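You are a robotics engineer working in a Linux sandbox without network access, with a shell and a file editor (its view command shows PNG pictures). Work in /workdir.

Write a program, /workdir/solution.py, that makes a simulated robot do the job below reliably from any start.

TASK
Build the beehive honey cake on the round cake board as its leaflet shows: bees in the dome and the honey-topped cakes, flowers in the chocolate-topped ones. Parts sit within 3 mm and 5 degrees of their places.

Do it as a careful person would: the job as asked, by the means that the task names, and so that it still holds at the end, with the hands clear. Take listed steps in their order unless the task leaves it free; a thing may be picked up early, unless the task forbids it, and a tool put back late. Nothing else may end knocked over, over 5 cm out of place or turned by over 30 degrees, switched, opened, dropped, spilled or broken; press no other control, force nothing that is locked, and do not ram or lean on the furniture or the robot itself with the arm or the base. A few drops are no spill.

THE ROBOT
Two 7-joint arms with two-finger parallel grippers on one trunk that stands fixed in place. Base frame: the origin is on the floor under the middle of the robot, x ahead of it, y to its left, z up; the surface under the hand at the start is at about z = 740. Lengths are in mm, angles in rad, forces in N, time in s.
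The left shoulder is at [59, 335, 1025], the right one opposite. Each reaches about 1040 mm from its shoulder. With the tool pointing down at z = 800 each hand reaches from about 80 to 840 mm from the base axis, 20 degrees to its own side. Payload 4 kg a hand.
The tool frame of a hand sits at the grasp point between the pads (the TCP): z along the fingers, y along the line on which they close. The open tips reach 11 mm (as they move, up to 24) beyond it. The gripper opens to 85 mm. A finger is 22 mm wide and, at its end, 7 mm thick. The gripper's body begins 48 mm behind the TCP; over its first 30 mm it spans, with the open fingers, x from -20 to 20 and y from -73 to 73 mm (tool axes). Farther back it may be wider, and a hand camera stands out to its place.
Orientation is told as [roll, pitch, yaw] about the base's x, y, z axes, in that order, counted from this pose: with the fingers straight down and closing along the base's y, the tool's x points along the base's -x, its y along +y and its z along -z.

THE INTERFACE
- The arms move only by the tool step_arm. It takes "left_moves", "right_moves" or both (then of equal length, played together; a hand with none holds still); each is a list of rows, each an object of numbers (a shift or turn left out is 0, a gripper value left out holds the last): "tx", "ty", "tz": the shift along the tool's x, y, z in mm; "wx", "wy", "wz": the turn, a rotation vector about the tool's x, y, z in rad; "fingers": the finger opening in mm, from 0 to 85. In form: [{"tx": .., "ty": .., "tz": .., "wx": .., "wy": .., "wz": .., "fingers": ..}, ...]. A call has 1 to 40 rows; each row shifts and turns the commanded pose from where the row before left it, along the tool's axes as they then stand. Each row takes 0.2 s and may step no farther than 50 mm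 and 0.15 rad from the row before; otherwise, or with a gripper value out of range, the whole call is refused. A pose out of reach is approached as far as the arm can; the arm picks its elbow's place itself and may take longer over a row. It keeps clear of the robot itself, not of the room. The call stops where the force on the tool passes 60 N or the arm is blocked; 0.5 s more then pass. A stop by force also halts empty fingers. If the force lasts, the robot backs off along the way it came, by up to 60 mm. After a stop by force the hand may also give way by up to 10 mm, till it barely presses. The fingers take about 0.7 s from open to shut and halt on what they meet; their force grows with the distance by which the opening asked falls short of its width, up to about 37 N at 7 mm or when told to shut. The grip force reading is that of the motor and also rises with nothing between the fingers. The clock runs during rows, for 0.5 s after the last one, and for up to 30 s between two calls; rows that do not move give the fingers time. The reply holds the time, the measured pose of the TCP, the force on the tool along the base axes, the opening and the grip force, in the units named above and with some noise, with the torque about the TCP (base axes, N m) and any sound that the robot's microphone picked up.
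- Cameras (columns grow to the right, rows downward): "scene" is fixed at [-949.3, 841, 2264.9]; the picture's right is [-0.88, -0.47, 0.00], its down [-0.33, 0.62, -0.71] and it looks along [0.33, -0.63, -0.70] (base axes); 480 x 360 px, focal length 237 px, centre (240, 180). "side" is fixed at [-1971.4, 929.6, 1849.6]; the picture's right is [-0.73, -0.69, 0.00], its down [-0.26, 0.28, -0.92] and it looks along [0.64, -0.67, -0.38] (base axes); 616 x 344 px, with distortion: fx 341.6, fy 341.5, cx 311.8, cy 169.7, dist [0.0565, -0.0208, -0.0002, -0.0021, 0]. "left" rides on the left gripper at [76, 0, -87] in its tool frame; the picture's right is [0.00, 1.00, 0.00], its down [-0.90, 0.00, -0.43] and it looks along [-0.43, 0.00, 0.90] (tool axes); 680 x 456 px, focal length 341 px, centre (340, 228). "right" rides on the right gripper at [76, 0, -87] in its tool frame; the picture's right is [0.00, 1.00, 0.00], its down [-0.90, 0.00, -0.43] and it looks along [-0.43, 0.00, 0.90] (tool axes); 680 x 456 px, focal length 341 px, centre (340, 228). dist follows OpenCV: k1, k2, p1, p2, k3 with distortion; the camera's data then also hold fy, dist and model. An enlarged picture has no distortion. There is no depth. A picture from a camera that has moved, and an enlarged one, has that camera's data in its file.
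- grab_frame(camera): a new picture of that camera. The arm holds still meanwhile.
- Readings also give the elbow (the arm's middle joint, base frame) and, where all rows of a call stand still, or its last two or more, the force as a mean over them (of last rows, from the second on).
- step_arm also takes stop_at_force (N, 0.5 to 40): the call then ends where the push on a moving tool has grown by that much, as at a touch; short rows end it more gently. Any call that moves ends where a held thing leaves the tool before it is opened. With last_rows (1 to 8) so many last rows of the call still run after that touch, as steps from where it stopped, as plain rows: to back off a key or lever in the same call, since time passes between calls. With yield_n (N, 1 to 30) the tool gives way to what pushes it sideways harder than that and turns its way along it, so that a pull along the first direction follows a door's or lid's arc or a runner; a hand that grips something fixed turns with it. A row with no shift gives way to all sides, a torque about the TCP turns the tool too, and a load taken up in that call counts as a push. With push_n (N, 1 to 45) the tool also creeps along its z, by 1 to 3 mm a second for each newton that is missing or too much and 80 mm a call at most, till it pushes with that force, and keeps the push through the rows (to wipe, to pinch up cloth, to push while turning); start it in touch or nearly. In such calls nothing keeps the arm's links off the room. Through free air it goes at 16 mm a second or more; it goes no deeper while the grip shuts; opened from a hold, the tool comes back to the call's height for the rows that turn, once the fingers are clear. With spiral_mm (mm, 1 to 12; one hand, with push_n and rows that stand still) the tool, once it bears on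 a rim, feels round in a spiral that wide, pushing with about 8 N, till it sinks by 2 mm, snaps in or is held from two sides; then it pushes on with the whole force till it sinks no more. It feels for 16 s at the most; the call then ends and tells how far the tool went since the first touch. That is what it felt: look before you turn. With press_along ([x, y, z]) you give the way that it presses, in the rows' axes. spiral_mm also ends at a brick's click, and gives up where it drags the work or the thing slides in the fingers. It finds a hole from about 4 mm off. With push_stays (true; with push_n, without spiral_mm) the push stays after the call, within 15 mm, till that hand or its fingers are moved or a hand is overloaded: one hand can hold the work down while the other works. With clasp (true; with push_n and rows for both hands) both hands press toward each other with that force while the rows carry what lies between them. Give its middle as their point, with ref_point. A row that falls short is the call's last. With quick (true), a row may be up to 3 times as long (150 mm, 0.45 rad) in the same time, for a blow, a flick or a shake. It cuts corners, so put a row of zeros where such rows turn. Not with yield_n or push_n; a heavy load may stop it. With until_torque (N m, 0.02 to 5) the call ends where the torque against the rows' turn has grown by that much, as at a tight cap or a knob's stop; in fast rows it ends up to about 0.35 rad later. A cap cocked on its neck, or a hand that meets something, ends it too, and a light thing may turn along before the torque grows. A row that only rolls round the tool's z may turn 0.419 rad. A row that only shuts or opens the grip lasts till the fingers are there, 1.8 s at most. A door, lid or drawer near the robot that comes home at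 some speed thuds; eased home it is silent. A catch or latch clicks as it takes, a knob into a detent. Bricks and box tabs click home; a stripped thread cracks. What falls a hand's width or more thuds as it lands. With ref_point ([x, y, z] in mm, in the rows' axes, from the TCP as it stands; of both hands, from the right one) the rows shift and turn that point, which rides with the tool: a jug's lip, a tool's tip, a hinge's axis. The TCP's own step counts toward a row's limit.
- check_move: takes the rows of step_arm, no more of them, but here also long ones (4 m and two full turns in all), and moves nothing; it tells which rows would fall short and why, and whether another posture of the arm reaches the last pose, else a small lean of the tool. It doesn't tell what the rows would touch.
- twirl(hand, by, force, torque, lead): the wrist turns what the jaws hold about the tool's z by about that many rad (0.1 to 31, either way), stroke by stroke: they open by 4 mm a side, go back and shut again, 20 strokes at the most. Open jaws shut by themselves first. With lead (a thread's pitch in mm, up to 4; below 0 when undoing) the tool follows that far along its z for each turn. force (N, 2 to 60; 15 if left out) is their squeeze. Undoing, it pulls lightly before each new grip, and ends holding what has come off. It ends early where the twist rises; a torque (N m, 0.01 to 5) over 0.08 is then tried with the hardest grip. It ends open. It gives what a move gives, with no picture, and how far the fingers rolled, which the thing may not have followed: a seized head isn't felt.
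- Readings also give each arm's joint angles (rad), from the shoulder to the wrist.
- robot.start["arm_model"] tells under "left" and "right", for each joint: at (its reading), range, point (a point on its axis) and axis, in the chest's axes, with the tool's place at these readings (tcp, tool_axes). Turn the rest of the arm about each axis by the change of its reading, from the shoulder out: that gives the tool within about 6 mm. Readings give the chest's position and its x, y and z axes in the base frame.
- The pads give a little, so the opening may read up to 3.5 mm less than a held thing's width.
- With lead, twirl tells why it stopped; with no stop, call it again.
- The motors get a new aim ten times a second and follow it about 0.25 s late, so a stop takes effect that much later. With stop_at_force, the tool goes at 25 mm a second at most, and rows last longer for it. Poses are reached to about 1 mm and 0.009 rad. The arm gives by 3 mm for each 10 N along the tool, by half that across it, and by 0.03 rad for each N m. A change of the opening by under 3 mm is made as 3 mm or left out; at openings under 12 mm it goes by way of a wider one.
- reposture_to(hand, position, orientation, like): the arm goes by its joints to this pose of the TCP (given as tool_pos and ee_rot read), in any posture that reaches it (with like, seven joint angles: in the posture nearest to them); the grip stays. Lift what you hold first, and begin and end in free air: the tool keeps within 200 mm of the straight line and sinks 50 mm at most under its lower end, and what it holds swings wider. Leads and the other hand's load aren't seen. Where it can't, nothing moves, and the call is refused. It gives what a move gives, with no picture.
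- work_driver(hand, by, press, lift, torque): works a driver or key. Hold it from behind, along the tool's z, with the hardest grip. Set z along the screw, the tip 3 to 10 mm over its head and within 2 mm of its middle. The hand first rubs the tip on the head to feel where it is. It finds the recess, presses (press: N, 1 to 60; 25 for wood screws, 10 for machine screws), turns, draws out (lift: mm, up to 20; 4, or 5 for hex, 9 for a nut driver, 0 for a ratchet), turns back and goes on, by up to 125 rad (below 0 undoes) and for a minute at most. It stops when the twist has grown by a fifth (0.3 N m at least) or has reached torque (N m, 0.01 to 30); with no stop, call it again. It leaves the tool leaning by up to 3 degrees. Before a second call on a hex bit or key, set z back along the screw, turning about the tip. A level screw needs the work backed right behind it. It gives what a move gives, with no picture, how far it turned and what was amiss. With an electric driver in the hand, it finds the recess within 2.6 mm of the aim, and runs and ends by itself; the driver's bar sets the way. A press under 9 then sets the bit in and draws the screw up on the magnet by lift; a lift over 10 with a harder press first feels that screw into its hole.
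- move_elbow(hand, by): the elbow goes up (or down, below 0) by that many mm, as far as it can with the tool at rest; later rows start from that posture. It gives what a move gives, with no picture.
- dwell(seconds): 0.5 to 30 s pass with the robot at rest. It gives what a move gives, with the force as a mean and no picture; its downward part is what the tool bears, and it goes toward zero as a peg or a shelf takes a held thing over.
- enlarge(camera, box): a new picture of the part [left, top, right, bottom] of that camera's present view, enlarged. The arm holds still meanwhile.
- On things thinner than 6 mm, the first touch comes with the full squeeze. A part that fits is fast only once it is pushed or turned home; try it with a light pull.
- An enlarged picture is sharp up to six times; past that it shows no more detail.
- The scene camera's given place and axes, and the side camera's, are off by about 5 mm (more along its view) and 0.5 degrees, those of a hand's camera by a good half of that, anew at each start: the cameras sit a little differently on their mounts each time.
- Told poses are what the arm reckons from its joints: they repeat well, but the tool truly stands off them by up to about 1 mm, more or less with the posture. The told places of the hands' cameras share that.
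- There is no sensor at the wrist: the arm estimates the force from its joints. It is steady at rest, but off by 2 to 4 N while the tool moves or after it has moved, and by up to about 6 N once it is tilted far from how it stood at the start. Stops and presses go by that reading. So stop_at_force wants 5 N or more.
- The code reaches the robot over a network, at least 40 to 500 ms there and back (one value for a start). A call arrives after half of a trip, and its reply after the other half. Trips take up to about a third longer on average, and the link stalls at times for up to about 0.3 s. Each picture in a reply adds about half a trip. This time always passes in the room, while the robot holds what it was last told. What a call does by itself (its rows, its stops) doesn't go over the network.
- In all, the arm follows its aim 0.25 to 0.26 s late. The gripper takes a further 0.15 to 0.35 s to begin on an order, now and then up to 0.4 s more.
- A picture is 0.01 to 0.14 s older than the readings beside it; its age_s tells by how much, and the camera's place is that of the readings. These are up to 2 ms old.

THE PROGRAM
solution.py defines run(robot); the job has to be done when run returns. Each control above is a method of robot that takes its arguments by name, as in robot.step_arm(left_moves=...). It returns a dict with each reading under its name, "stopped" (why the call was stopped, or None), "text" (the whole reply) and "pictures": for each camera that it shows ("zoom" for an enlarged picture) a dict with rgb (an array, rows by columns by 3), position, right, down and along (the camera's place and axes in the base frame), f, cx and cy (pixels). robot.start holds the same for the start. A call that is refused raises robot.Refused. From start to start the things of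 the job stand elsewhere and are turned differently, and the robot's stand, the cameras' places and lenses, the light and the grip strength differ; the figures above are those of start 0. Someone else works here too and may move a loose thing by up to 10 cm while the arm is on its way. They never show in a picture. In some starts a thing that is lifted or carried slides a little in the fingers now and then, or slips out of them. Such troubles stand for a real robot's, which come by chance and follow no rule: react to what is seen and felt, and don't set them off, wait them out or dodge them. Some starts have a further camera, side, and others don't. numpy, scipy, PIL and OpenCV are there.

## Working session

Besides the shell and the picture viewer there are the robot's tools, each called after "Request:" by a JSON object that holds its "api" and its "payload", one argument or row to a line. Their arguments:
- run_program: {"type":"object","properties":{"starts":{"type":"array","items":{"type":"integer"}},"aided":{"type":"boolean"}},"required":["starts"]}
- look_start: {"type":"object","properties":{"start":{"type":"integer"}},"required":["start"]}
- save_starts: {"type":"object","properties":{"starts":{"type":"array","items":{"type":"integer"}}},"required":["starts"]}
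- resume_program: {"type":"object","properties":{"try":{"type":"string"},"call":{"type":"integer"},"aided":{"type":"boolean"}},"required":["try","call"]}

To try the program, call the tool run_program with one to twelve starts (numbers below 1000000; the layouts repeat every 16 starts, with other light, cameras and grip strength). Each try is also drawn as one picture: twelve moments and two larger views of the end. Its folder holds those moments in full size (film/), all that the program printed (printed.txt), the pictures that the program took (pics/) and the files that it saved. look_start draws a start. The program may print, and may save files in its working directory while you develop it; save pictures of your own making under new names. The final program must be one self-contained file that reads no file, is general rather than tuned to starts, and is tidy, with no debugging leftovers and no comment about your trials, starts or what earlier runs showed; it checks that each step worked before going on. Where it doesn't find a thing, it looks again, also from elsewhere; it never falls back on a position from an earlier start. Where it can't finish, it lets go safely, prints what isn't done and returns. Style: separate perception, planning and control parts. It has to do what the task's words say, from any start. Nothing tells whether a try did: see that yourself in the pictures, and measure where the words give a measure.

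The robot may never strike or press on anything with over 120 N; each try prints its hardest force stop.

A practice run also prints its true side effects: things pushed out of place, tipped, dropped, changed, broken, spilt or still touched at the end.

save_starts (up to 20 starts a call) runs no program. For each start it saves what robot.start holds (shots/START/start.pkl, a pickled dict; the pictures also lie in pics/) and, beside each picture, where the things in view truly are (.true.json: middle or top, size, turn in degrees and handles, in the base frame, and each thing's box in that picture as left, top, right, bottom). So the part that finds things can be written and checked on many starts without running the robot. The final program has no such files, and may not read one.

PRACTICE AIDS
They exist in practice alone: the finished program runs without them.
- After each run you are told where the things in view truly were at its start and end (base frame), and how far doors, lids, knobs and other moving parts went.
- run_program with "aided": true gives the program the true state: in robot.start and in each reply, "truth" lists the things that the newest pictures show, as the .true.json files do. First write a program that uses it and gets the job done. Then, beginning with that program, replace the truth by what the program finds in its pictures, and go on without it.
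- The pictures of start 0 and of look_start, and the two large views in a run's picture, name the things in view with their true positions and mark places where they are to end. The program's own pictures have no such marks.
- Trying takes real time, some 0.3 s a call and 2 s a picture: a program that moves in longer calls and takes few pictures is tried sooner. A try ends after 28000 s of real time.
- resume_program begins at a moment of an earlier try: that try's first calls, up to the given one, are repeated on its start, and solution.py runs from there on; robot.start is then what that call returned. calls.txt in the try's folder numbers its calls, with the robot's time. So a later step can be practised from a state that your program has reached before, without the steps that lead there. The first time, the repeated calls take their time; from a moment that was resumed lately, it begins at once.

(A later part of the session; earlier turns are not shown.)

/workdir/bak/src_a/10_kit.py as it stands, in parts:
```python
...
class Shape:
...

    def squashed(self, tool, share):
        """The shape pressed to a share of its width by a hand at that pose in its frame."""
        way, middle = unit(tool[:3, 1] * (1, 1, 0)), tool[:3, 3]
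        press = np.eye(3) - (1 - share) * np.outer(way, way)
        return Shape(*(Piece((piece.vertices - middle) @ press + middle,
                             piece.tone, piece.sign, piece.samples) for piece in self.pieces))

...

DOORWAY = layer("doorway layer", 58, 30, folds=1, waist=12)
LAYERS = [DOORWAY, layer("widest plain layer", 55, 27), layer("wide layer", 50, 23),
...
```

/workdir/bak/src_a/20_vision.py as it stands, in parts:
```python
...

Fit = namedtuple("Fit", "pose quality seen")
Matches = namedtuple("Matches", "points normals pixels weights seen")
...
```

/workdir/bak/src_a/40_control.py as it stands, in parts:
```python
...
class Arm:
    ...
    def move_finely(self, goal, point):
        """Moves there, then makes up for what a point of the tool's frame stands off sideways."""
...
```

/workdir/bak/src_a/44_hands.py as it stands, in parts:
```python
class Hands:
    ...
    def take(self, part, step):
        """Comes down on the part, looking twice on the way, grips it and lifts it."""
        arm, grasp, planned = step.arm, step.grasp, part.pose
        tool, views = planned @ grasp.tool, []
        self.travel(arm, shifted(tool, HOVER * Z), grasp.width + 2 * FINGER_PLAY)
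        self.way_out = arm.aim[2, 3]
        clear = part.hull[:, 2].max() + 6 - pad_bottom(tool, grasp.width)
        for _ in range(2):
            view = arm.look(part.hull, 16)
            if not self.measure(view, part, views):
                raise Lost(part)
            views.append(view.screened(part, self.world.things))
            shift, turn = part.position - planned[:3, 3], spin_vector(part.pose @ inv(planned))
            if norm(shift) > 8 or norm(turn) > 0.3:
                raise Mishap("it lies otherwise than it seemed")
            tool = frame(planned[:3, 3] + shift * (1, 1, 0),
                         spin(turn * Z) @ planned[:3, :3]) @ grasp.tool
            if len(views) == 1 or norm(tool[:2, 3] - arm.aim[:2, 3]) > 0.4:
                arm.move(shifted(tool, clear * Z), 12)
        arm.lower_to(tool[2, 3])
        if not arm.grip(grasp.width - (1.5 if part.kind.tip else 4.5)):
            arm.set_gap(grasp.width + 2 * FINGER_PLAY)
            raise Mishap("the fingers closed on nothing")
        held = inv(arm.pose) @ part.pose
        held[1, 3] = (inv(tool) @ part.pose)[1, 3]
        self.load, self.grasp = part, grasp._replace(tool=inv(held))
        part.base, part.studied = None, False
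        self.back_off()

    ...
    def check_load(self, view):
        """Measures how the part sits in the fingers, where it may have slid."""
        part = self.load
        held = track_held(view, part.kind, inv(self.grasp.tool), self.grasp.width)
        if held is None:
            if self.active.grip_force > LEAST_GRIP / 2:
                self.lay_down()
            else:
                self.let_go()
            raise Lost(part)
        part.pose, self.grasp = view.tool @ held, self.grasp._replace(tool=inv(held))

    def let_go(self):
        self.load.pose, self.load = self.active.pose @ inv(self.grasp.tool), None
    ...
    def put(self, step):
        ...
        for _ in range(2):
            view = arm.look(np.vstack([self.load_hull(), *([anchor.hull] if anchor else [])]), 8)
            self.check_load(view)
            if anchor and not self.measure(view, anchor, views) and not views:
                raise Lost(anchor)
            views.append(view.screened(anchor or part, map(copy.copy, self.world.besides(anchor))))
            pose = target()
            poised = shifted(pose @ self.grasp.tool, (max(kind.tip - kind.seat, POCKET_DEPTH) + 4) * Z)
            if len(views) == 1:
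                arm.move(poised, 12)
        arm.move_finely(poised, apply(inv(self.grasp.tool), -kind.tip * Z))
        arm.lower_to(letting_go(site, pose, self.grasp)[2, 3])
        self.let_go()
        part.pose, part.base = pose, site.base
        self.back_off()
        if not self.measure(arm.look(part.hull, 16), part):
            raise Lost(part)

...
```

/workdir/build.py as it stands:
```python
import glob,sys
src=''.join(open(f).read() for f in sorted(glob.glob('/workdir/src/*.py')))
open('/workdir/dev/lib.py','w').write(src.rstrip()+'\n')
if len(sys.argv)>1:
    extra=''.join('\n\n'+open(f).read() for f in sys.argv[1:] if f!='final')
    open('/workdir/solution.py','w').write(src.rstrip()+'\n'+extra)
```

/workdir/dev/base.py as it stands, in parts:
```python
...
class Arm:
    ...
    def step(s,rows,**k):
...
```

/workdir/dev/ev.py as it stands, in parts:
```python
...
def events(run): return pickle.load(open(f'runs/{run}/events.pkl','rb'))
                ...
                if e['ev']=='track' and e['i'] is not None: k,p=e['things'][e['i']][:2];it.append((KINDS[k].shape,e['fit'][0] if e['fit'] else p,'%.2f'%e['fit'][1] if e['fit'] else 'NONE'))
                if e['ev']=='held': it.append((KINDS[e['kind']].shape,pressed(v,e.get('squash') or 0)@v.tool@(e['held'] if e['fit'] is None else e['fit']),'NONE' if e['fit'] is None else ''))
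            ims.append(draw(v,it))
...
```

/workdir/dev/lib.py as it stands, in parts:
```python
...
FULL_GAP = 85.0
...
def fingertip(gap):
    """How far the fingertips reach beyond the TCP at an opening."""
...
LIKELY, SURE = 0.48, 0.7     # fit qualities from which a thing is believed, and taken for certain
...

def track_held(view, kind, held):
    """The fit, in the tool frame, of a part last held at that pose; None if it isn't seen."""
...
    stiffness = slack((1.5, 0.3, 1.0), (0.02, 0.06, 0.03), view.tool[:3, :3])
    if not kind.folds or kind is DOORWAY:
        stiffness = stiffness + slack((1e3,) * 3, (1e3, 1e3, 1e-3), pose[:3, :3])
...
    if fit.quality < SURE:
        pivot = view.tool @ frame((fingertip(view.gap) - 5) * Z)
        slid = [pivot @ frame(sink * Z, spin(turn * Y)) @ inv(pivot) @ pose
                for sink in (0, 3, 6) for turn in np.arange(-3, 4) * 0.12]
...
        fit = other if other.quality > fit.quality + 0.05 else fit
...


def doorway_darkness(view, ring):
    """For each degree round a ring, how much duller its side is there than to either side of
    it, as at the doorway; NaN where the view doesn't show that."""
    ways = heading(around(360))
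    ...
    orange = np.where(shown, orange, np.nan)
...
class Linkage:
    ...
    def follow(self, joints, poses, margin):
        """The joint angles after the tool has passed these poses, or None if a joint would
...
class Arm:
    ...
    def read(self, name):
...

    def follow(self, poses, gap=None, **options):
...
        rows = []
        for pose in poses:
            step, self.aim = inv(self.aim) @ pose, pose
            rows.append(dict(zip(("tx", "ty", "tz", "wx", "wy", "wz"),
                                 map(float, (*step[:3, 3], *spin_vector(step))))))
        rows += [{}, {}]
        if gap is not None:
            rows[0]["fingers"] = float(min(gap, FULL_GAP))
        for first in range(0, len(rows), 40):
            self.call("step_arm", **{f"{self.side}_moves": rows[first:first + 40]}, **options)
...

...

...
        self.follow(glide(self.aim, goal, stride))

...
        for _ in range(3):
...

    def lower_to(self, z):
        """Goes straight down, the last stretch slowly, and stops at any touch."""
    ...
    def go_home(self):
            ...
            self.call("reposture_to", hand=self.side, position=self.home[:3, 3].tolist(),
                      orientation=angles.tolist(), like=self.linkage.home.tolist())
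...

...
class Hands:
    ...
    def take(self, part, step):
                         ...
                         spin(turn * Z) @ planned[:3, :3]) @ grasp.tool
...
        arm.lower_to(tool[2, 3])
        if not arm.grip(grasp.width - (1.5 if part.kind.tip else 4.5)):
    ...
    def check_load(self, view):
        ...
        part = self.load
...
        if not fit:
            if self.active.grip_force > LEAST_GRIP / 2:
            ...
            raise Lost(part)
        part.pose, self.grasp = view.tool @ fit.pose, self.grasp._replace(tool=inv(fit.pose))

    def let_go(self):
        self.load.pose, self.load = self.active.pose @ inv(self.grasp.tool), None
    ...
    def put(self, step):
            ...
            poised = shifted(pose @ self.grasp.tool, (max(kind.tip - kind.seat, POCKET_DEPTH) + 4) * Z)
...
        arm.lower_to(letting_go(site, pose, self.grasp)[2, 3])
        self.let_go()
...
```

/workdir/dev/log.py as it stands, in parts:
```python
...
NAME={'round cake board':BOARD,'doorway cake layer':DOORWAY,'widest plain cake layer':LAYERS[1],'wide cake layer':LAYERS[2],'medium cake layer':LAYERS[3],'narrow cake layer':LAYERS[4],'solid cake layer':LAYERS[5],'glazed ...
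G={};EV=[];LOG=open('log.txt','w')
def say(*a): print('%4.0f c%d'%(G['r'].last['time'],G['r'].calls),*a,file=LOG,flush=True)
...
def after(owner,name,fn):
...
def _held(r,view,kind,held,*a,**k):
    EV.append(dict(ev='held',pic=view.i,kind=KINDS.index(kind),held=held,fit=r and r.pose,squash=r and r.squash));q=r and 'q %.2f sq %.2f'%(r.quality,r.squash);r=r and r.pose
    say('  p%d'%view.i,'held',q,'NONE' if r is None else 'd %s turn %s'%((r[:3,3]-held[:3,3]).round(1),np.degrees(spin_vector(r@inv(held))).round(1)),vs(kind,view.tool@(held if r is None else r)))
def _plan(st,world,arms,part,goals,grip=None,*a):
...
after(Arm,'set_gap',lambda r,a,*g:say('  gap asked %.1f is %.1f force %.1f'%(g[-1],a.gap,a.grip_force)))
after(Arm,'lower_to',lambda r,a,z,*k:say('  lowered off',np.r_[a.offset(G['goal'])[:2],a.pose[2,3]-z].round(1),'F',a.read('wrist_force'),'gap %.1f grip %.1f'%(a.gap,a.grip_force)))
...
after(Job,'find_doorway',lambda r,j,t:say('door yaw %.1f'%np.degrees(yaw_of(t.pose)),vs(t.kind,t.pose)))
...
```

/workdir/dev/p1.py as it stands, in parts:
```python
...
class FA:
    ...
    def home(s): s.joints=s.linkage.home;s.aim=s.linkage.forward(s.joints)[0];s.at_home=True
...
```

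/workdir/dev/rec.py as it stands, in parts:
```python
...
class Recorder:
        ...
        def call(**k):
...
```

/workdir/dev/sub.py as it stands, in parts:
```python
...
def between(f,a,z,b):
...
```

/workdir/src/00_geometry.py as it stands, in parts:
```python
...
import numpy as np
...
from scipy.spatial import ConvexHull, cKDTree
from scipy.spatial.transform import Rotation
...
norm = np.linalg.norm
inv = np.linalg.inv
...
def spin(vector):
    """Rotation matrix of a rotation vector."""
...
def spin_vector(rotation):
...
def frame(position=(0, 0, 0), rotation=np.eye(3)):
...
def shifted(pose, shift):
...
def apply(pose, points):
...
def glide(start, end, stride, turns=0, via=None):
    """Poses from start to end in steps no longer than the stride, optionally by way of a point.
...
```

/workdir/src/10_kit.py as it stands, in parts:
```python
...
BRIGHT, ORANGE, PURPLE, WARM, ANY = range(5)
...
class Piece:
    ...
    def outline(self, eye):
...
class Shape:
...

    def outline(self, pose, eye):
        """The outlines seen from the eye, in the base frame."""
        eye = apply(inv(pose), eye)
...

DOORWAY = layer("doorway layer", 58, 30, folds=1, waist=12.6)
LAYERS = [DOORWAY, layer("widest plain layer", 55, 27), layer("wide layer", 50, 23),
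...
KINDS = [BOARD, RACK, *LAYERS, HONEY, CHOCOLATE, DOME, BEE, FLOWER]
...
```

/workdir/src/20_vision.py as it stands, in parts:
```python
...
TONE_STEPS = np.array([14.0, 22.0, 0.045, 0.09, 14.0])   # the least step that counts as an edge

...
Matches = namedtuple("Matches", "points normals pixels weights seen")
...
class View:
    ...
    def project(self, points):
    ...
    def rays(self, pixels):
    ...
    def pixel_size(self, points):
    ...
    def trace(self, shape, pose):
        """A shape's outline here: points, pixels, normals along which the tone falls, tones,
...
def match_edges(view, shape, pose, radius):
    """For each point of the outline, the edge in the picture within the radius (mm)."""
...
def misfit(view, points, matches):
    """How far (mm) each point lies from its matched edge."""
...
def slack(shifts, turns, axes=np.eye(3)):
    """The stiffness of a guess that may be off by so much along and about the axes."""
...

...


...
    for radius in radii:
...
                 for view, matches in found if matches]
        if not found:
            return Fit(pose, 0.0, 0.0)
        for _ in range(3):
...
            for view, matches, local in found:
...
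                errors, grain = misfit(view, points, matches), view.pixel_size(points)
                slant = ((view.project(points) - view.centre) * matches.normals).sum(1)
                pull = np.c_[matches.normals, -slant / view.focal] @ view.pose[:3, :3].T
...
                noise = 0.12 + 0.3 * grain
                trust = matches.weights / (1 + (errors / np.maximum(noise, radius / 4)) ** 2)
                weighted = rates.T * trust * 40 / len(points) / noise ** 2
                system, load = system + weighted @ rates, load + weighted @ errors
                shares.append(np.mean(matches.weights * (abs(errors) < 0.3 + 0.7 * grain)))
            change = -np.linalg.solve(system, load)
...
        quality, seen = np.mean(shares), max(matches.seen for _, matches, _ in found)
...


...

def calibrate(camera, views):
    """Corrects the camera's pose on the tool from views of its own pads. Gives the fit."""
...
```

```bash
cd /workdir; python3 - <<'EOF'
from dev.sub import *
sub('10','folds=1, waist=12)','folds=1, waist=12.6)')
between('10','    def squashed(self','    def outline(self, pose, eye):\n        """The outlines','')
sub('20','Fit = namedtuple("Fit", "pose quality seen")','Fit = namedtuple("Fit", "pose quality seen squash", defaults=[0.0])')
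between('20','def refine(views','def calibrate','''def pressed(view, squash):
    """The map that narrows a soft thing in the view's own fingers by that share."""
    return view.tool @ np.diag([1, 1 - squash, 1, 1]) @ inv(view.tool)


def refine(views, shape, pose, stiffness, radii=(2.5, 1.5, 1.0, 0.7, 0.7), squash=0.0):
    """Fits a pose to the edges in the views, tied to the guess with that stiffness.
    If a squash is guessed, that is fitted too."""
    guess, tool, quality, seen = pose, views[0].tool, 0.0, 0.0
    stiffness = block_diag(stiffness, 400 if squash else 1e12)
    for radius in radii:
        drawn = pressed(views[0], squash) @ pose
        found = [(view, match_edges(view, shape, drawn, radius)) for view in views]
        found = [(view, matches, apply(inv(drawn), matches.points))
                 for view, matches in found if matches]
        if not found:
            return Fit(pose, 0.0, 0.0)
        for _ in range(3):
            drift = np.r_[pose[:3, 3] - guess[:3, 3], spin_vector(pose @ inv(guess)), 0]
            system, load, shares = stiffness, stiffness @ drift, []
            for view, matches, local in found:
                points = apply(drawn, local)
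                errors, grain = misfit(view, points, matches), view.pixel_size(points)
                slant = ((view.project(points) - view.centre) * matches.normals).sum(1)
                pull = np.c_[matches.normals, -slant / view.focal] @ view.pose[:3, :3].T
                rates = np.c_[pull, np.cross(points - pose[:3, 3], pull),
                              (pull @ tool[:3, 1]) * ((tool[:3, 3] - points) @ tool[:3, 1])]
                noise = 0.12 + 0.3 * grain
                trust = matches.weights / (1 + (errors / np.maximum(noise, radius / 4)) ** 2)
                weighted = rates.T * trust * 40 / len(points) / noise ** 2
                system, load = system + weighted @ rates, load + weighted @ errors
                shares.append(np.mean(matches.weights * (abs(errors) < 0.3 + 0.7 * grain)))
            change = -np.linalg.solve(system, load)
            pose = frame(pose[:3, 3] + change[:3], spin(change[3:6]) @ pose[:3, :3])
            squash = np.clip(squash + change[6], 0, 0.2)
            drawn = pressed(views[0], squash) @ pose
        quality, seen = np.mean(shares), max(matches.seen for _, matches, _ in found)
    return Fit(pose, quality, seen, squash)


def sweep(view, shape, poses, radius, squash):
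    """Slides each pose's outline over the picture, up to the radius (mm) each way.
    Gives (score, pose, pixel shift) for each, the best first."""
    grain = float(view.pixel_size(poses[0][:3, 3]))
    shrink = min(1.0, grain / max(0.6, radius / 14))
    small = cv2.resize(view.tones / np.float32(TONE_STEPS[:ANY]), None, fx=shrink, fy=shrink,
                       interpolation=cv2.INTER_AREA)
    small = cv2.GaussianBlur(small, (0, 0), 0.8)
    slopes = np.stack(np.gradient(small, axis=(1, 0)), -1)
    slopes /= norm(slopes, axis=-1, keepdims=True) + 0.25
    steps = np.arange(-int(radius / grain * shrink), int(radius / grain * shrink) + 1)
    shifts = np.array(list(itertools.product(steps, steps)))
    results = []
    for pose in poses:
        _, pixels, normals, tones, seen = view.trace(shape, pressed(view, squash) @ pose)
        if len(pixels) < 8:
            continue
        cells = np.int32((pixels + 0.5) * shrink) + shifts[:, None]
        cells = np.clip(cells, 0, np.array(small.shape[1::-1]) - 1)
        first, second = (-(slopes[cells[..., 1], cells[..., 0], np.where(tones == ANY, tone, tones)]
                           * normals).sum(-1) for tone in (BRIGHT, ORANGE))
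        agreement = np.where(tones == ANY, np.maximum(abs(first), abs(second)), first)
        scores = agreement.mean(1) * min(1, 0.6 + seen)
        results.append((scores.max(), pose, shifts[scores.argmax()] / shrink))
    return sorted(results, key=lambda result: -result[0])


def locate(view, shape, poses, radius, stiffness, keep=2, plane=Z, squash=0.0):
    """The best fit of a shape near one of the poses, which may be off by the radius within
    the plane that has the given normal."""
    fits = [Fit(poses[0], 0.0, 0.0)]
    for _, pose, shift in sweep(view, shape, poses, radius, squash)[:keep]:
        ray = view.rays(view.project(pose[:3, 3]) + shift)
        origin = view.eye + ray * ((pose[:3, 3] - view.eye) @ plane) / (ray @ plane)
        fits.append(refine([view], shape, frame(origin, pose[:3, :3]), stiffness, squash=squash))
    return max(fits, key=lambda fit: fit.quality)


''')
sub('00','from scipy.spatial import','from scipy.linalg import block_diag\nfrom scipy.spatial import')
between('27','def track_held','def doorway_darkness','''def track_held(view, kind, held):
    """The pose in the tool frame of a part last known at that pose, or None if it isn't seen."""
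    shape, pose, squash = kind.shape, view.tool @ held, 0.0 if kind.tip else 0.09
    stiffness = slack((1.5, 0.3, 1.0), (0.02, 0.06, 0.03), view.tool[:3, :3])
    if not kind.folds or kind is DOORWAY:
        stiffness = stiffness + slack((1e3,) * 3, (1e3, 1e3, 1e-3), pose[:3, :3])
    fit = refine([view], shape, pose, stiffness, (3, 2.5, 1.5, 1.0, 0.7, 0.7), squash)
    if fit.quality < SURE:
        pivot = view.tool @ frame((fingertip(view.gap) - 5) * Z)
        slid = [pivot @ frame(sink * Z, spin(turn * Y)) @ inv(pivot) @ pose
                for sink in (0, 3, 6) for turn in np.arange(-3, 4) * 0.12]
        other = locate(view, shape, slid, 8, stiffness, 4, view.tool[:3, 2], squash)
        fit = other if other.quality > fit.quality + 0.05 else fit
    return fit._replace(pose=inv(view.tool) @ fit.pose) if fit.quality > 0.35 else None


''')
sub('27','"""The pose in the tool frame of a part last known at that pose, or None if it isn\'t seen."""','"""The fit, in the tool frame, of a part last held at that pose; None if it isn\'t seen."""')
sub('44','''        held = track_held(view, part.kind, inv(self.grasp.tool), self.grasp.width)
        if held is None:''','''        fit = track_held(view, part.kind, inv(self.grasp.tool))
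        if not fit:''')
sub('44','''view.tool @ held, self.grasp._replace(tool=inv(held))

    def let_go''','''view.tool @ fit.pose, self.grasp._replace(tool=inv(fit.pose))

    def let_go''')
between('40','    def follow(self, poses','    def lower_to','''    def follow(self, poses, gap=None, **options):
        """Moves through the poses, one a row, and lets the arm come to rest. Rows are relative,
        so the aim is then drawn half way to where the arm is; the next move makes up for that."""
        rows = []
        for pose in poses:
            step, self.aim = inv(self.aim) @ pose, pose
            rows.append(dict(zip(("tx", "ty", "tz", "wx", "wy", "wz"),
                                 map(float, (*step[:3, 3], *spin_vector(step))))))
        rows += [{}, {}]
        if gap is not None:
            rows[0]["fingers"] = float(min(gap, FULL_GAP))
        for first in range(0, len(rows), 40):
            self.call("step_arm", **{f"{self.side}_moves": rows[first:first + 40]}, **options)
        self.aim = shifted(self.aim, self.offset(self.aim) / 2)

    def offset(self, goal):
        """How the fingertips stand off their place at that pose."""
        return apply(self.pose, fingertip(0) * Z) - apply(goal, fingertip(0) * Z)

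    def move(self, goal, stride=12.0):
        self.follow(glide(self.aim, goal, stride))

    def align(self, goal, within):
        """Creeps up to a pose nearby until the fingertips are that close to it sideways."""
        for _ in range(3):
            if (norm(self.offset(goal)[:2]) > within or abs(self.offset(goal)[2]) > 2
                    or norm(spin_vector(inv(goal) @ self.aim)) > 0.01):
                self.move(goal)

''')
sub('40','''like=self.linkage.home.tolist())
            self.aim = self.pose''','''like=self.linkage.home.tolist())
            self.aim = self.home''')
sub('44','''            if len(views) == 1 or norm(tool[:2, 3] - arm.aim[:2, 3]) > 0.4:
                arm.move(shifted(tool, clear * Z), 12)
''','''            arm.align(shifted(tool, clear * Z), 1.5 if len(views) == 1 else 0.8)
''')
sub('44','''            if len(views) == 1:
                arm.move(poised, 12)
        arm.move_finely(poised, apply(inv(self.grasp.tool), -kind.tip * Z))
''','''            arm.align(poised, 1.5 if len(views) == 1 else 0.5)
''')
s=open('dev/log.py').read()
s=s.replace("held=held,fit=r))","held=held,fit=r and r.pose,squash=r and r.squash));q=r and 'q %.2f sq %.2f'%(r.quality,r.squash);r=r and r.pose")
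s=s.replace("'held','NONE'","'held',q,'NONE'")
s=s.replace("after(Arm,'move_finely',lambda r,a,g,p:say('  fine off',(apply(a.pose,p)-apply(g,p)).round(1),'bias',(a.aim[:3,3]-g[:3,3]).round(1),'F',a.read('wrist_force')))",
"after(Arm,'align',lambda r,a,g,p:G.update(goal=g))")
s=s.replace("(a.pose[:3,3]-a.aim[:3,3]).round(1)","np.r_[a.offset(G['goal'])[:2],a.pose[2,3]-z].round(1)")
open('dev/log.py','w').write(s)
sub('dev/ev.py',"v.tool@(e['held'] if","pressed(v,e.get('squash') or 0)@v.tool@(e['held'] if")
EOF
python3 build.py dev/rec.py dev/log.py
cat > dev/q2.py <<'EOF'
from dev.ev import *
from dev.s1 import NAME
for run in sys.argv[1:]:
    R=Run(run);last=-9
    for e in events(run):
        if e['ev']!='held': continue
        if e['pic']!=last+1: held=e['held']
        last=e['pic'];v=R[last];k=KINDS[e['kind']];f=track_held(v,k,held)
        print(last,k.name[:9],f and 'q %.2f sq %.3f d %s turn %s'%(f.quality,f.squash,(f.pose-held)[:3,3].round(1),np.degrees(spin_vector(f.pose@inv(held))).round(1)))
EOF
python3 -m dev.q2 011_start2 012_start0 012_start2
```

```text
51 doorway l q 0.91 sq 0.104 d [1.1 0.2 1.8] turn [0.9 1.2 0. ]
52 doorway l q 0.99 sq 0.104 d [ 0.5 -0.3  1.4] turn [ 1.5 -0.1  0. ]
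57 widest pl q 0.99 sq 0.096 d [1.4 0.1 1.3] turn [ 1.3 -0.5  0. ]
58 widest pl q 0.99 sq 0.097 d [0.9 0.1 1.5] turn [ 0.5 -0.8  0. ]
62 widest pl None
74 widest pl q 1.00 sq 0.104 d [-0.7 -0.1 -2. ] turn [ 0.9 -3.7  0. ]
75 widest pl q 1.00 sq 0.105 d [-0.7 -0.1 -2.1] turn [ 0.9 -3.5  0. ]
79 widest pl q 1.00 sq 0.103 d [-0.1 -0.2  0.7] turn [-0.2 -0.5 -0. ]
80 widest pl q 1.00 sq 0.103 d [ 0.7 -0.1  0.3] turn [-1.3 -0.1 -0. ]
84 widest pl q 1.00 sq 0.109 d [ 0.3 -0.1  0.9] turn [ 0.1 -0.6  0. ]
85 widest pl q 1.00 sq 0.109 d [ 1.1 -0.   0.4] turn [-0.9 -0.2 -0. ]
89 widest pl q 1.00 sq 0.105 d [-0.3 -0.   0.9] turn [-0.1 -0.7 -0. ]
90 widest pl q 1.00 sq 0.106 d [0.  0.  0.6] turn [-0.3 -0.5 -0. ]
94 widest pl q 1.00 sq 0.109 d [0.2 0.1 1.1] turn [ 0.2 -0.8  0. ]
95 widest pl q 1.00 sq 0.109 d [0.6 0.2 0.8] turn [-0.4 -0.5 -0. ]
99 widest pl q 1.00 sq 0.096 d [0.5 0.2 0.9] turn [-0.8 -0.1 -0. ]
100 widest pl q 1.00 sq 0.098 d [-0.1  0.1  1.1] turn [ 0.2 -0.5  0. ]
104 widest pl q 1.00 sq 0.100 d [-0.3  0.2  0.5] turn [-0.1 -0.3 -0. ]
105 widest pl q 1.00 sq 0.101 d [-0.   0.3  0.3] turn [-0.3 -0.2 -0. ]
46 medium la q 1.00 sq 0.093 d [1.  0.1 0.4] turn [ 0.4 -0.7  0. ]
47 medium la q 1.00 sq 0.094 d [1.  0.1 0.3] turn [ 0.3 -0.7  0. ]
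60 medium la q 1.00 sq 0.100 d [-1.1  0.1  1.2] turn [-0.5 -1.  -0. ]
61 medium la q 1.00 sq 0.101 d [-1.   0.1  1.1] turn [-0.6 -0.9 -0. ]
```

Request:
{"api": "run_program", "payload": {
  "starts": [2,0],
  "aided": true
}}

```text
start 2: the program ran to its end; ended at 1257 s after 722 calls; force stops 0; side effects: none; picture: runs/013_start2/film.png
truly, at the start (base frame, mm): round cake board middle [619.0, 47.0, 753.0], turned -89.0 degrees; doorway cake layer middle [463.0, 438.0, 748.0], turned -132.0 degrees; widest plain cake layer middle [640.0, 268.0, 748.0], turned -177.0 degrees; wide cake layer middle [804.0, 395.0, 748.0], turned 60.0 degrees; medium cake layer middle [507.0, 274.0, 748.0], turned -174.0 degrees; narrow cake layer middle [743.0, -218.0, 748.0], turned 2.0 degrees; solid cake layer middle [663.0, -350.0, 748.0], turned -6.0 degrees; glazed cake dome middle [575.0, -467.0, 751.0], turned -152.0 degrees; honey-topped comb cake middle [796.0, -318.0, 756.0], turned 45.0 degrees; chocolate-topped comb cake middle [398.0, 44.0, 756.0], turned 35.0 degrees; honey-topped comb cake middle [655.0, -220.0, 756.0], turned -63.0 degrees; chocolate-topped comb cake middle [402.0, -414.0, 756.0], turned 67.0 degrees; honey-topped comb cake middle [704.0, -123.0, 756.0], turned -88.0 degrees; chocolate-topped comb cake middle [594.0, -139.0, 756.0], turned -170.0 degrees; sugar bee middle [430.0, -254.0, 747.0], turned 63.0 degrees; sugar flower middle [384.0, -177.0, 756.0], turned 16.0 degrees
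truly, at the end (base frame, mm): round cake board middle [619.0, 47.0, 753.0], turned -89.0 degrees; doorway cake layer middle [620.0, 47.0, 768.0], turned -91.0 degrees; widest plain cake layer middle [620.0, 48.0, 784.0], turned 154.0 degrees; wide cake layer middle [620.0, 47.0, 800.0], turned 8.0 degrees; medium cake layer middle [621.0, 47.0, 816.0], turned -158.0 degrees; narrow cake layer middle [620.0, 48.0, 832.0], turned 19.0 degrees; solid cake layer middle [621.0, 48.0, 848.0], turned -20.0 degrees; glazed cake dome middle [621.0, 49.0, 867.0], turned 179.0 degrees; honey-topped comb cake middle [540.0, 91.0, 776.0], turned 31.0 degrees; chocolate-topped comb cake middle [618.0, 137.0, 776.0], turned 151.0 degrees; honey-topped comb cake middle [621.0, -43.0, 776.0], turned -149.0 degrees; chocolate-topped comb cake middle [542.0, 1.0, 776.0], turned -149.0 degrees; honey-topped comb cake middle [698.0, 95.0, 776.0], turned -149.0 degrees; chocolate-topped comb cake middle [700.0, 4.0, 776.0], turned 91.0 degrees; sugar bee middle [430.0, -254.0, 747.0], turned 63.0 degrees; sugar flower middle [542.0, 2.0, 790.0], turned 90.0 degrees
sugar bee: the sugar bee isn't where it was
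sugar bee: stopped in row 5 (left hand): the held thing left the tool; the commanded pose is now the measured one
sugar bee: the sugar bee isn't where it was
sugar flower: stopped in row 3 (left hand): the held thing left the tool; the commanded pose is now the measured one
sugar flower: the sugar flower isn't where it was
Not done: a dome is not in its place.
Not done: a sugar bee is not in its place.
Not done: a sugar bee is not in its place.
Not done: a sugar bee is not in its place.
Not done: a sugar bee is not in its place.
Not done: a sugar flower is not in its place.
Not done: a sugar flower is not in its place.
Not done: a sugar flower is not in its place.

start 0: the program ran to its end; ended at 950 s after 558 calls; force stops 0; side effects: none; picture: runs/013_start0/film.png
truly, at the start (base frame, mm): round cake board middle [653.0, 95.0, 753.0], turned -89.0 degrees; doorway cake layer middle [458.0, 364.0, 748.0], turned 85.0 degrees; widest plain cake layer middle [754.0, 300.0, 748.0], turned -91.0 degrees; wide cake layer middle [845.0, 448.0, 748.0], turned 9.0 degrees; medium cake layer middle [611.0, 476.0, 748.0], turned 119.0 degrees; solid cake layer middle [865.0, -184.0, 748.0], turned -74.0 degrees; glazed cake dome middle [718.0, -277.0, 751.0], turned -153.0 degrees; honey-topped comb cake middle [614.0, -96.0, 756.0], turned 132.0 degrees; chocolate-topped comb cake middle [762.0, -102.0, 756.0], turned 165.0 degrees; honey-topped comb cake middle [949.0, -159.0, 756.0], turned 13.0 degrees; chocolate-topped comb cake middle [405.0, -113.0, 756.0], turned 88.0 degrees; honey-topped comb cake middle [335.0, -245.0, 756.0], turned -17.0 degrees; chocolate-topped comb cake middle [623.0, -249.0, 756.0], turned -124.0 degrees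; sugar bee middle [682.0, -129.0, 747.0], turned -154.0 degrees; sugar flower middle [617.0, -425.0, 756.0], turned -166.0 degrees; sugar bee middle [632.0, -383.0, 747.0], turned -91.0 degrees
truly, at the end (base frame, mm): round cake board middle [653.0, 95.0, 753.0], turned -89.0 degrees; doorway cake layer middle [653.0, 95.0, 768.0], turned -90.0 degrees; widest plain cake layer middle [653.0, 100.0, 784.0], turned -169.0 degrees; wide cake layer middle [845.0, 448.0, 748.0], turned 9.0 degrees; medium cake layer middle [611.0, 476.0, 748.0], turned 119.0 degrees; narrow cake layer middle [788.0, -430.0, 748.0], turned 140.0 degrees; solid cake layer middle [865.0, -184.0, 748.0], turned -74.0 degrees; honey-topped comb cake middle [614.0, -96.0, 756.0], turned 132.0 degrees; chocolate-topped comb cake middle [762.0, -102.0, 756.0], turned 165.0 degrees; honey-topped comb cake middle [949.0, -159.0, 756.0], turned 13.0 degrees; chocolate-topped comb cake middle [405.0, -113.0, 756.0], turned 88.0 degrees; honey-topped comb cake middle [335.0, -245.0, 756.0], turned -17.0 degrees; chocolate-topped comb cake middle [623.0, -249.0, 756.0], turned -124.0 degrees; sugar bee middle [632.0, -383.0, 747.0], turned -91.0 degrees; sugar flower middle [467.0, -95.0, 756.0], turned -105.0 degrees; star die middle [355.0, -528.0, 763.0], turned -90.0 degrees
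widest plain layer: stopped in row 7 (left hand): the held thing left the tool; the commanded pose is now the measured one
widest plain layer: the widest plain layer isn't where it was
widest plain layer: stopped in row 5 (left hand): the held thing left the tool; the commanded pose is now the measured one
widest plain layer: the widest plain layer isn't where it was
Not done: a widest plain layer is not in its place.
Not done: a wide layer is not in its place.
Not done: a medium layer is not in its place.
Not done: a narrow layer is not in its place.
Not done: a solid layer is not in its place.
Not done: a dome is not in its place.
Not done: a honey-topped cake is not in its place.
Not done: a honey-topped cake is not in its place.
Not done: a honey-topped cake is not in its place.
Not done: a chocolate-topped cake is not in its place.
Not done: a chocolate-topped cake is not in its place.
Not done: a chocolate-topped cake is not in its place.
Not done: a sugar bee is not in its place.
Not done: a sugar bee is not in its place.
Not done: a sugar bee is not in its place.
Not done: a sugar bee is not in its place.
Not done: a sugar flower is not in its place.
Not done: a sugar flower is not in its place.
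Not done: a sugar flower is not in its place.
```

```bash
cd /workdir; cat > dev/l.sh <<'EOF'
#!/bin/bash
# dev/l.sh RUN from_time to_time [grep]
awk -v a=$2 -v b=$3 '$1>=a && $1<=b' runs/$1/log.txt | grep -E "${4:-.}" | sed -E 's/\[ +/[/g; s/ +\]/]/g; s/  +/ /g; s/true yaw/Y/; s/ seen [0-9.]+//; s/([0-9]\.[0-9])[0-9]([] ])/\1\2/g; s/\.( |\])/\1/g; s/\.0( |\]|$)/\1/g'
EOF
chmod +x dev/l.sh; dev/l.sh 013_start0 170 330 | head -60
```

```text
 177 c92 p46 held q 1 sq 0.1 d [0.3 0.4 1.1] turn [-1.3 -0 -0] ERR [0.2 0.7 -0.7] Y -89 tilt 2 foot 807
 177 c92 p46 board [652.7 95.6 764.8] yaw -88.7 tilt 0 q 0.9 d [-0.3 -0.1 -0.8] ERR [-0.2 0.7 -1.2] Y -89 tilt 0 foot 740
 180 c94 p47 held q 1 sq 0.1 d [-0.4 0.1 0.1] turn [0.6 -0.1 0] ERR [-0.3 0.7 -0.8] Y -89 tilt 0 foot 769
 180 c94 p47 board [652.6 95.6 765] yaw -88.6 tilt 0.1 q 0.9 d [-0.1 0 0.2] ERR [-0.3 0.7 -1] Y -89 tilt 0 foot 740
 184 c96 lowered off [0.1 -0.2 -0] F [-1.6 2.5 -1.5] gap 26.4 grip 3.6
 186 c97 gap asked 38.1 is 38.4 force 0
 188 c99 p48 doorway l [653.4 95.5 759.6] yaw -88.6 tilt 0.4 q 1 d [0.8 -0.2 0.6] ERR [0.5 0.5 -0.4] Y -89 tilt 0 foot 760
 192 c101 p49 doorway l [652.9 95 759.5] yaw -88.6 tilt 0 q 0.9 d [-0.6 -0.5 -0.1] ERR [-0.1 0.1 -0.5] Y -89 tilt 0 foot 760
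 192 c101 door yaw -90 ERR [-0.1 0.1 -0.5] Y -89 tilt 0 foot 760
 192 c101 CHECK doorway layer 0.9/1.4 True
 192 c101 FILL 0 doorway layer True
 192 c101 PLAN widest plain layer [754 300 740] 0s left cost 0.3 w30.3 lean 0 az -75 cam- > goal lean 0 az -29 cam-
 196 c103 p50 widest pl [753.2 300.2 739.1] yaw 0 tilt 0.1 q 1 d [-0.4 0.1 -0.5] ERR [-0.8 0.3 -0.8] Y -91 tilt 0 foot 740
 199 c105 p51 widest pl [753.3 300.3 739.3] yaw 0 tilt 0.2 q 0.9 d [0.2 0.1 0.2] ERR [-0.6 0.3 -0.7] Y -91 tilt 0 foot 740
 202 c106 lowered off [-0.2 0.1 -0.2] F [-3.1 1.7 0.5] gap 38.4 grip 0.2
 204 c107 gap asked 25.8 is 26.9 force 7.8
 206 c108 MISHAP stopped in row 7 (left hand): the held thing left the tool; the commanded pose is now the measured one
 206 c108 PLAN widest plain layer [753 300 739] 0s left cost 0.2 w30.3 HELD > goal lean 0 az -29 cam-
 209 c110 p52 held None NONE ERR [-97.1 -201.1 85.8] Y -92 tilt 0 foot 740
 212 c111 gap asked 38.3 is 38.4 force 0
 212 c111 MISHAP the widest plain layer isn't where it was
 212 c112 detect p53 0s []
 212 c112 detect p53 0s []
 215 c115 detect p55 0s [('widest pl', [750.0, 297.0, 739])]
 215 c115 PLAN widest plain layer [750 297 739] 0s left cost 0.3 w30.3 lean 0 az 60 cam- > goal lean 0 az -14 cam-
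 221 c117 p56 widest pl [747.5 297.1 739] yaw -0 tilt 0.1 q 0.5 d [-2.1 0 -0.4] ERR [-2.5 0.2 -1] Y -92 tilt 0 foot 740
 224 c119 p57 widest pl [747.5 296.8 738.6] yaw 0 tilt 0.4 q 0.6 d [0 -0.3 -0.4] ERR [-2.4 -0.1 -1.3] Y -92 tilt 0 foot 740
 227 c120 lowered off [0.2 0.4 -0] F [-2.7 1.1 -0.7] gap 38.4 grip 0.1
 230 c121 gap asked 25.8 is 26.4 force 5.3
 236 c124 p58 held q 0.9 sq 0.1 d [-1.3 0.1 1.4] turn [-0.6 0.1 -0] ERR [-2.6 -0.3 -1.9] Y -166 tilt 1 foot 825
 236 c124 p58 board [652.4 95.6 765.1] yaw -88.7 tilt 0.1 q 0.9 d [-0.3 -0 0.2] ERR [-0.6 0.7 -0.8] Y -89 tilt 0 foot 740
 239 c126 p59 held q 0.9 sq 0.1 d [-0.6 0 0.6] turn [-0.1 -0.7 0] ERR [-2.8 -0.6 -3] Y -167 tilt 1 foot 786
 239 c126 p59 board [652.4 95.7 765.2] yaw -88.6 tilt 0.1 q 0.9 d [0.1 0 0] ERR [-0.6 0.7 -0.8] Y -89 tilt 0 foot 740
 244 c128 lowered off [0 -0.1 0.4] F [-3.4 0.9 0.7] gap 26.4 grip 3.5
 245 c129 gap asked 38.3 is 38.1 force 0.1
 248 c131 p60 widest pl [653.8 97 774.4] yaw -73.6 tilt 0.8 q 0.6 d [1.4 1.3 -0.8] ERR [-1.2 1.1 -1.6] Y -167 tilt 0 foot 776
 248 c131 CHECK widest plain layer 2.1/0.7 False
 248 c131 PLAN widest plain layer [654 97 774] 0s left cost 0.4 w30.3 lean 0 az -14 cam- > goal lean 1 az -14 cam-
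 250 c133 p61 widest pl [653.3 97.2 773.5] yaw -73.6 tilt 1.5 q 0.6 d [-0.5 0.3 -0.9] ERR [-1.6 1.5 -2.5] Y -167 tilt 0 foot 776
 253 c135 p62 widest pl [652.1 97 772.1] yaw -73.5 tilt 2.1 q 0.8 d [-1.3 -0.2 -1.4] ERR [-2.8 1.4 -3.9] Y -167 tilt 0 foot 776
 258 c137 lowered off [0 0.1 -0.1] F [-2.7 1.5 -1.6] gap 38.1 grip 0
 260 c138 gap asked 25.8 is 26.9 force 8.3
 262 c139 MISHAP stopped in row 5 (left hand): the held thing left the tool; the commanded pose is now the measured one
 262 c140 p63 held None NONE ERR [-0.2 -3.1 44.3] Y -169 tilt 0 foot 776
 265 c141 gap asked 38.3 is 38.7 force 0.1
 265 c141 MISHAP the widest plain layer isn't where it was
 265 c142 detect p64 0s []
 265 c142 detect p64 0s []
 268 c145 detect p66 0s []
 268 c145 detect p66 0s []
 272 c148 detect p68 0s []
 272 c148 detect p68 0s []
 276 c151 detect p70 0s []
 276 c151 detect p70 0s []
 280 c154 detect p72 0s []
 280 c154 detect p72 0s []
 285 c157 detect p74 0s []
 285 c157 detect p74 0s []
 285 c157 FILL 1 widest plain layer False
```

```bash
cd /workdir; python3 -m dev.ev 013_start0 2 51 56 60 63; grep -E "PLAN|MISHAP|FILL|INSPECT" runs/013_start2/log.txt | cut -c1-150 | awk '$1>380' | sed -E 's/  +/ /g' | head -60
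```

```text
 392 c247 FILL 8 honey-topped cake True
 392 c247 PLAN honey-topped cake [ 796. -318. 740.] 0s right cost 0.8 w44.0 lean 15 az 15 cam^ > goal lean 15 az 1 cam^
 419 c263 FILL 9 honey-topped cake True
 419 c263 PLAN chocolate-topped cake [ 595. -139. 740.] 0s right cost 3.3 w44.0 lean 15 az 100 cam^ > goal lean 15 az 2 cam^
 446 c279 FILL 10 chocolate-topped cake True
 446 c279 PLAN chocolate-topped cake [397. 44. 739.] 0s left cost 0.7 w44.0 lean 0 az -55 cam- > goal lean 0 az 61 cam-
 479 c296 FILL 11 chocolate-topped cake True
 479 c296 PLAN chocolate-topped cake [ 402. -414. 740.] 0s left cost 1.5 w44.0 lean 26 az -82 cam^ > goal lean 26 az 60 cam^
 511 c314 FILL 12 chocolate-topped cake True
 511 c314 PLAN sugar bee [ 753. -405. 747.] 5s right cost 12.9 w34.4 lean 0 az 82 cam- > table lean 4 az 60 cam^
 548 c331 PLAN sugar bee [420. 99. 747.] 2s right cost 6.9 w23.0 lean 35 az -45 camv > hold lean 52 az 103 cam^
 577 c348 PLAN sugar bee [621. -42. 798.] 0s left cost 0.8 w22.9 lean 0 az -73 cam- > goal lean 5 az -93 cam-
 611 c366 PLAN sugar bee [621. 49. 883.] 0s left cost 0.6 w13.7 lean 0 az -87 cam- > goal lean 5 az -91 cam^
 633 c382 MISHAP the sugar bee isn't where it was
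 633 c383 PLAN sugar bee [818. -77. 764.] 0s None
 641 c384 PLAN sugar bee [818. -77. 764.] 0s None
 641 c384 PLAN sugar bee [ 596. -278. 747.] 5s right cost 11.5 w22.2 lean 15 az 171 camv > table lean 10 az -98 camv
 670 c400 PLAN sugar bee [440. -39. 747.] 2s right cost 6.9 w23.0 lean 35 az -90 camv > hold lean 54 az 102 cam^
 693 c415 PLAN sugar bee [621. -42. 798.] 0s left cost 0.8 w22.9 lean 0 az -73 cam- > goal lean 5 az -94 cam-
 720 c427 MISHAP stopped in row 5 (left hand): the held thing left the tool; the commanded pose is now the measured one
 722 c428 PLAN sugar bee [620. 48. 937.] 0s left cost 0.4 w22.9 HELD > goal lean 1 az 2 cam-
 733 c437 MISHAP the sugar bee isn't where it was
 733 c438 PLAN sugar bee [756. -0. 747.] 0s None
 738 c439 PLAN sugar bee [756. -0. 747.] 0s None
 738 c439 PLAN sugar bee [ 576. -335. 747.] 5s right cost 12.5 w34.4 lean 15 az 106 camv > table lean 11 az -131 camv
 769 c455 PLAN sugar bee [438. -41. 747.] 2s right cost 6.9 w23.0 lean 35 az -45 camv > hold lean 52 az 102 cam^
 796 c472 PLAN sugar bee [621. -42. 798.] 0s left cost 0.8 w22.9 lean 0 az -75 cam- > goal lean 5 az -95 cam-
 832 c491 PLAN sugar bee [617. 47. 884.] 0s left cost 0.4 w23.0 lean 0 az 43 cam- > goal lean 3 az -86 cam-
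 857 c509 PLAN sugar bee [620. 48. 884.] 0s left cost 0.4 w23.0 lean 0 az 3 cam- > goal lean 4 az -93 cam-
 878 c525 PLAN sugar bee [620. 48. 884.] 0s left cost 0.7 w22.9 lean 0 az 2 cam- > goal lean 5 az -100 cam-
 899 c541 PLAN sugar bee [620. 47. 884.] 0s left cost 0.3 w23.0 lean 0 az 5 cam- > goal lean 1 az 1 cam-
 921 c558 PLAN sugar bee [621. 47. 882.] 0s left cost 0.7 w22.9 lean 15 az 6 cam^ > goal lean 15 az 16 cam^
 942 c574 PLAN sugar flower [ 384. -176. 768.] 15s left cost 5.8 w22.1 lean 0 az -74 cam- > hold lean 1 az 0 cam-
 982 c591 PLAN sugar flower [542. -0. 802.] 15s left cost 5.8 w22.1 lean 0 az 0 cam- > hold lean 1 az 0 cam-
1017 c607 PLAN sugar flower [542. 0. 803.] 15s left cost 5.9 w22.1 lean 0 az -1 cam- > hold lean 1 az -0 cam-
1052 c623 PLAN sugar flower [542. 1. 803.] 15s left cost 5.9 w22.1 lean 0 az -0 cam- > hold lean 1 az 0 cam-
1088 c640 PLAN sugar flower [542. 1. 802.] 12s left cost 5.9 w22.1 lean 0 az 0 cam- > hold lean 1 az -0 cam-
1121 c657 PLAN sugar flower [542. 1. 803.] 12s left cost 5.9 w22.1 lean 0 az -0 cam- > hold lean 1 az -0 cam-
1153 c673 PLAN sugar flower [542. 1. 802.] 14s left cost 5.9 w22.1 lean 0 az -1 cam- > hold lean 1 az 0 cam-
1186 c689 PLAN sugar flower [542. 1. 803.] 14s left cost 5.9 w22.1 lean 0 az 0 cam- > hold lean 1 az 0 cam-
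1208 c696 MISHAP stopped in row 3 (left hand): the held thing left the tool; the commanded pose is now the measured one
1212 c699 MISHAP the sugar flower isn't where it was
1216 c703 PLAN sugar flower [ 534. -236. 768.] 0s left cost 3.1 w22.7 lean 55 az -4 cam^ > goal lean 17 az 140 camv
1242 c720 FILL 13 sugar bee False
1242 c720 PLAN sugar bee [622. 47. 881.] 7s None
1257 c722 PLAN sugar bee [622. 47. 881.] 7s None
1257 c722 FILL 6 dome False
1257 c722 PLAN sugar bee [622. 47. 881.] 7s None
1257 c722 FILL 6 dome False
```

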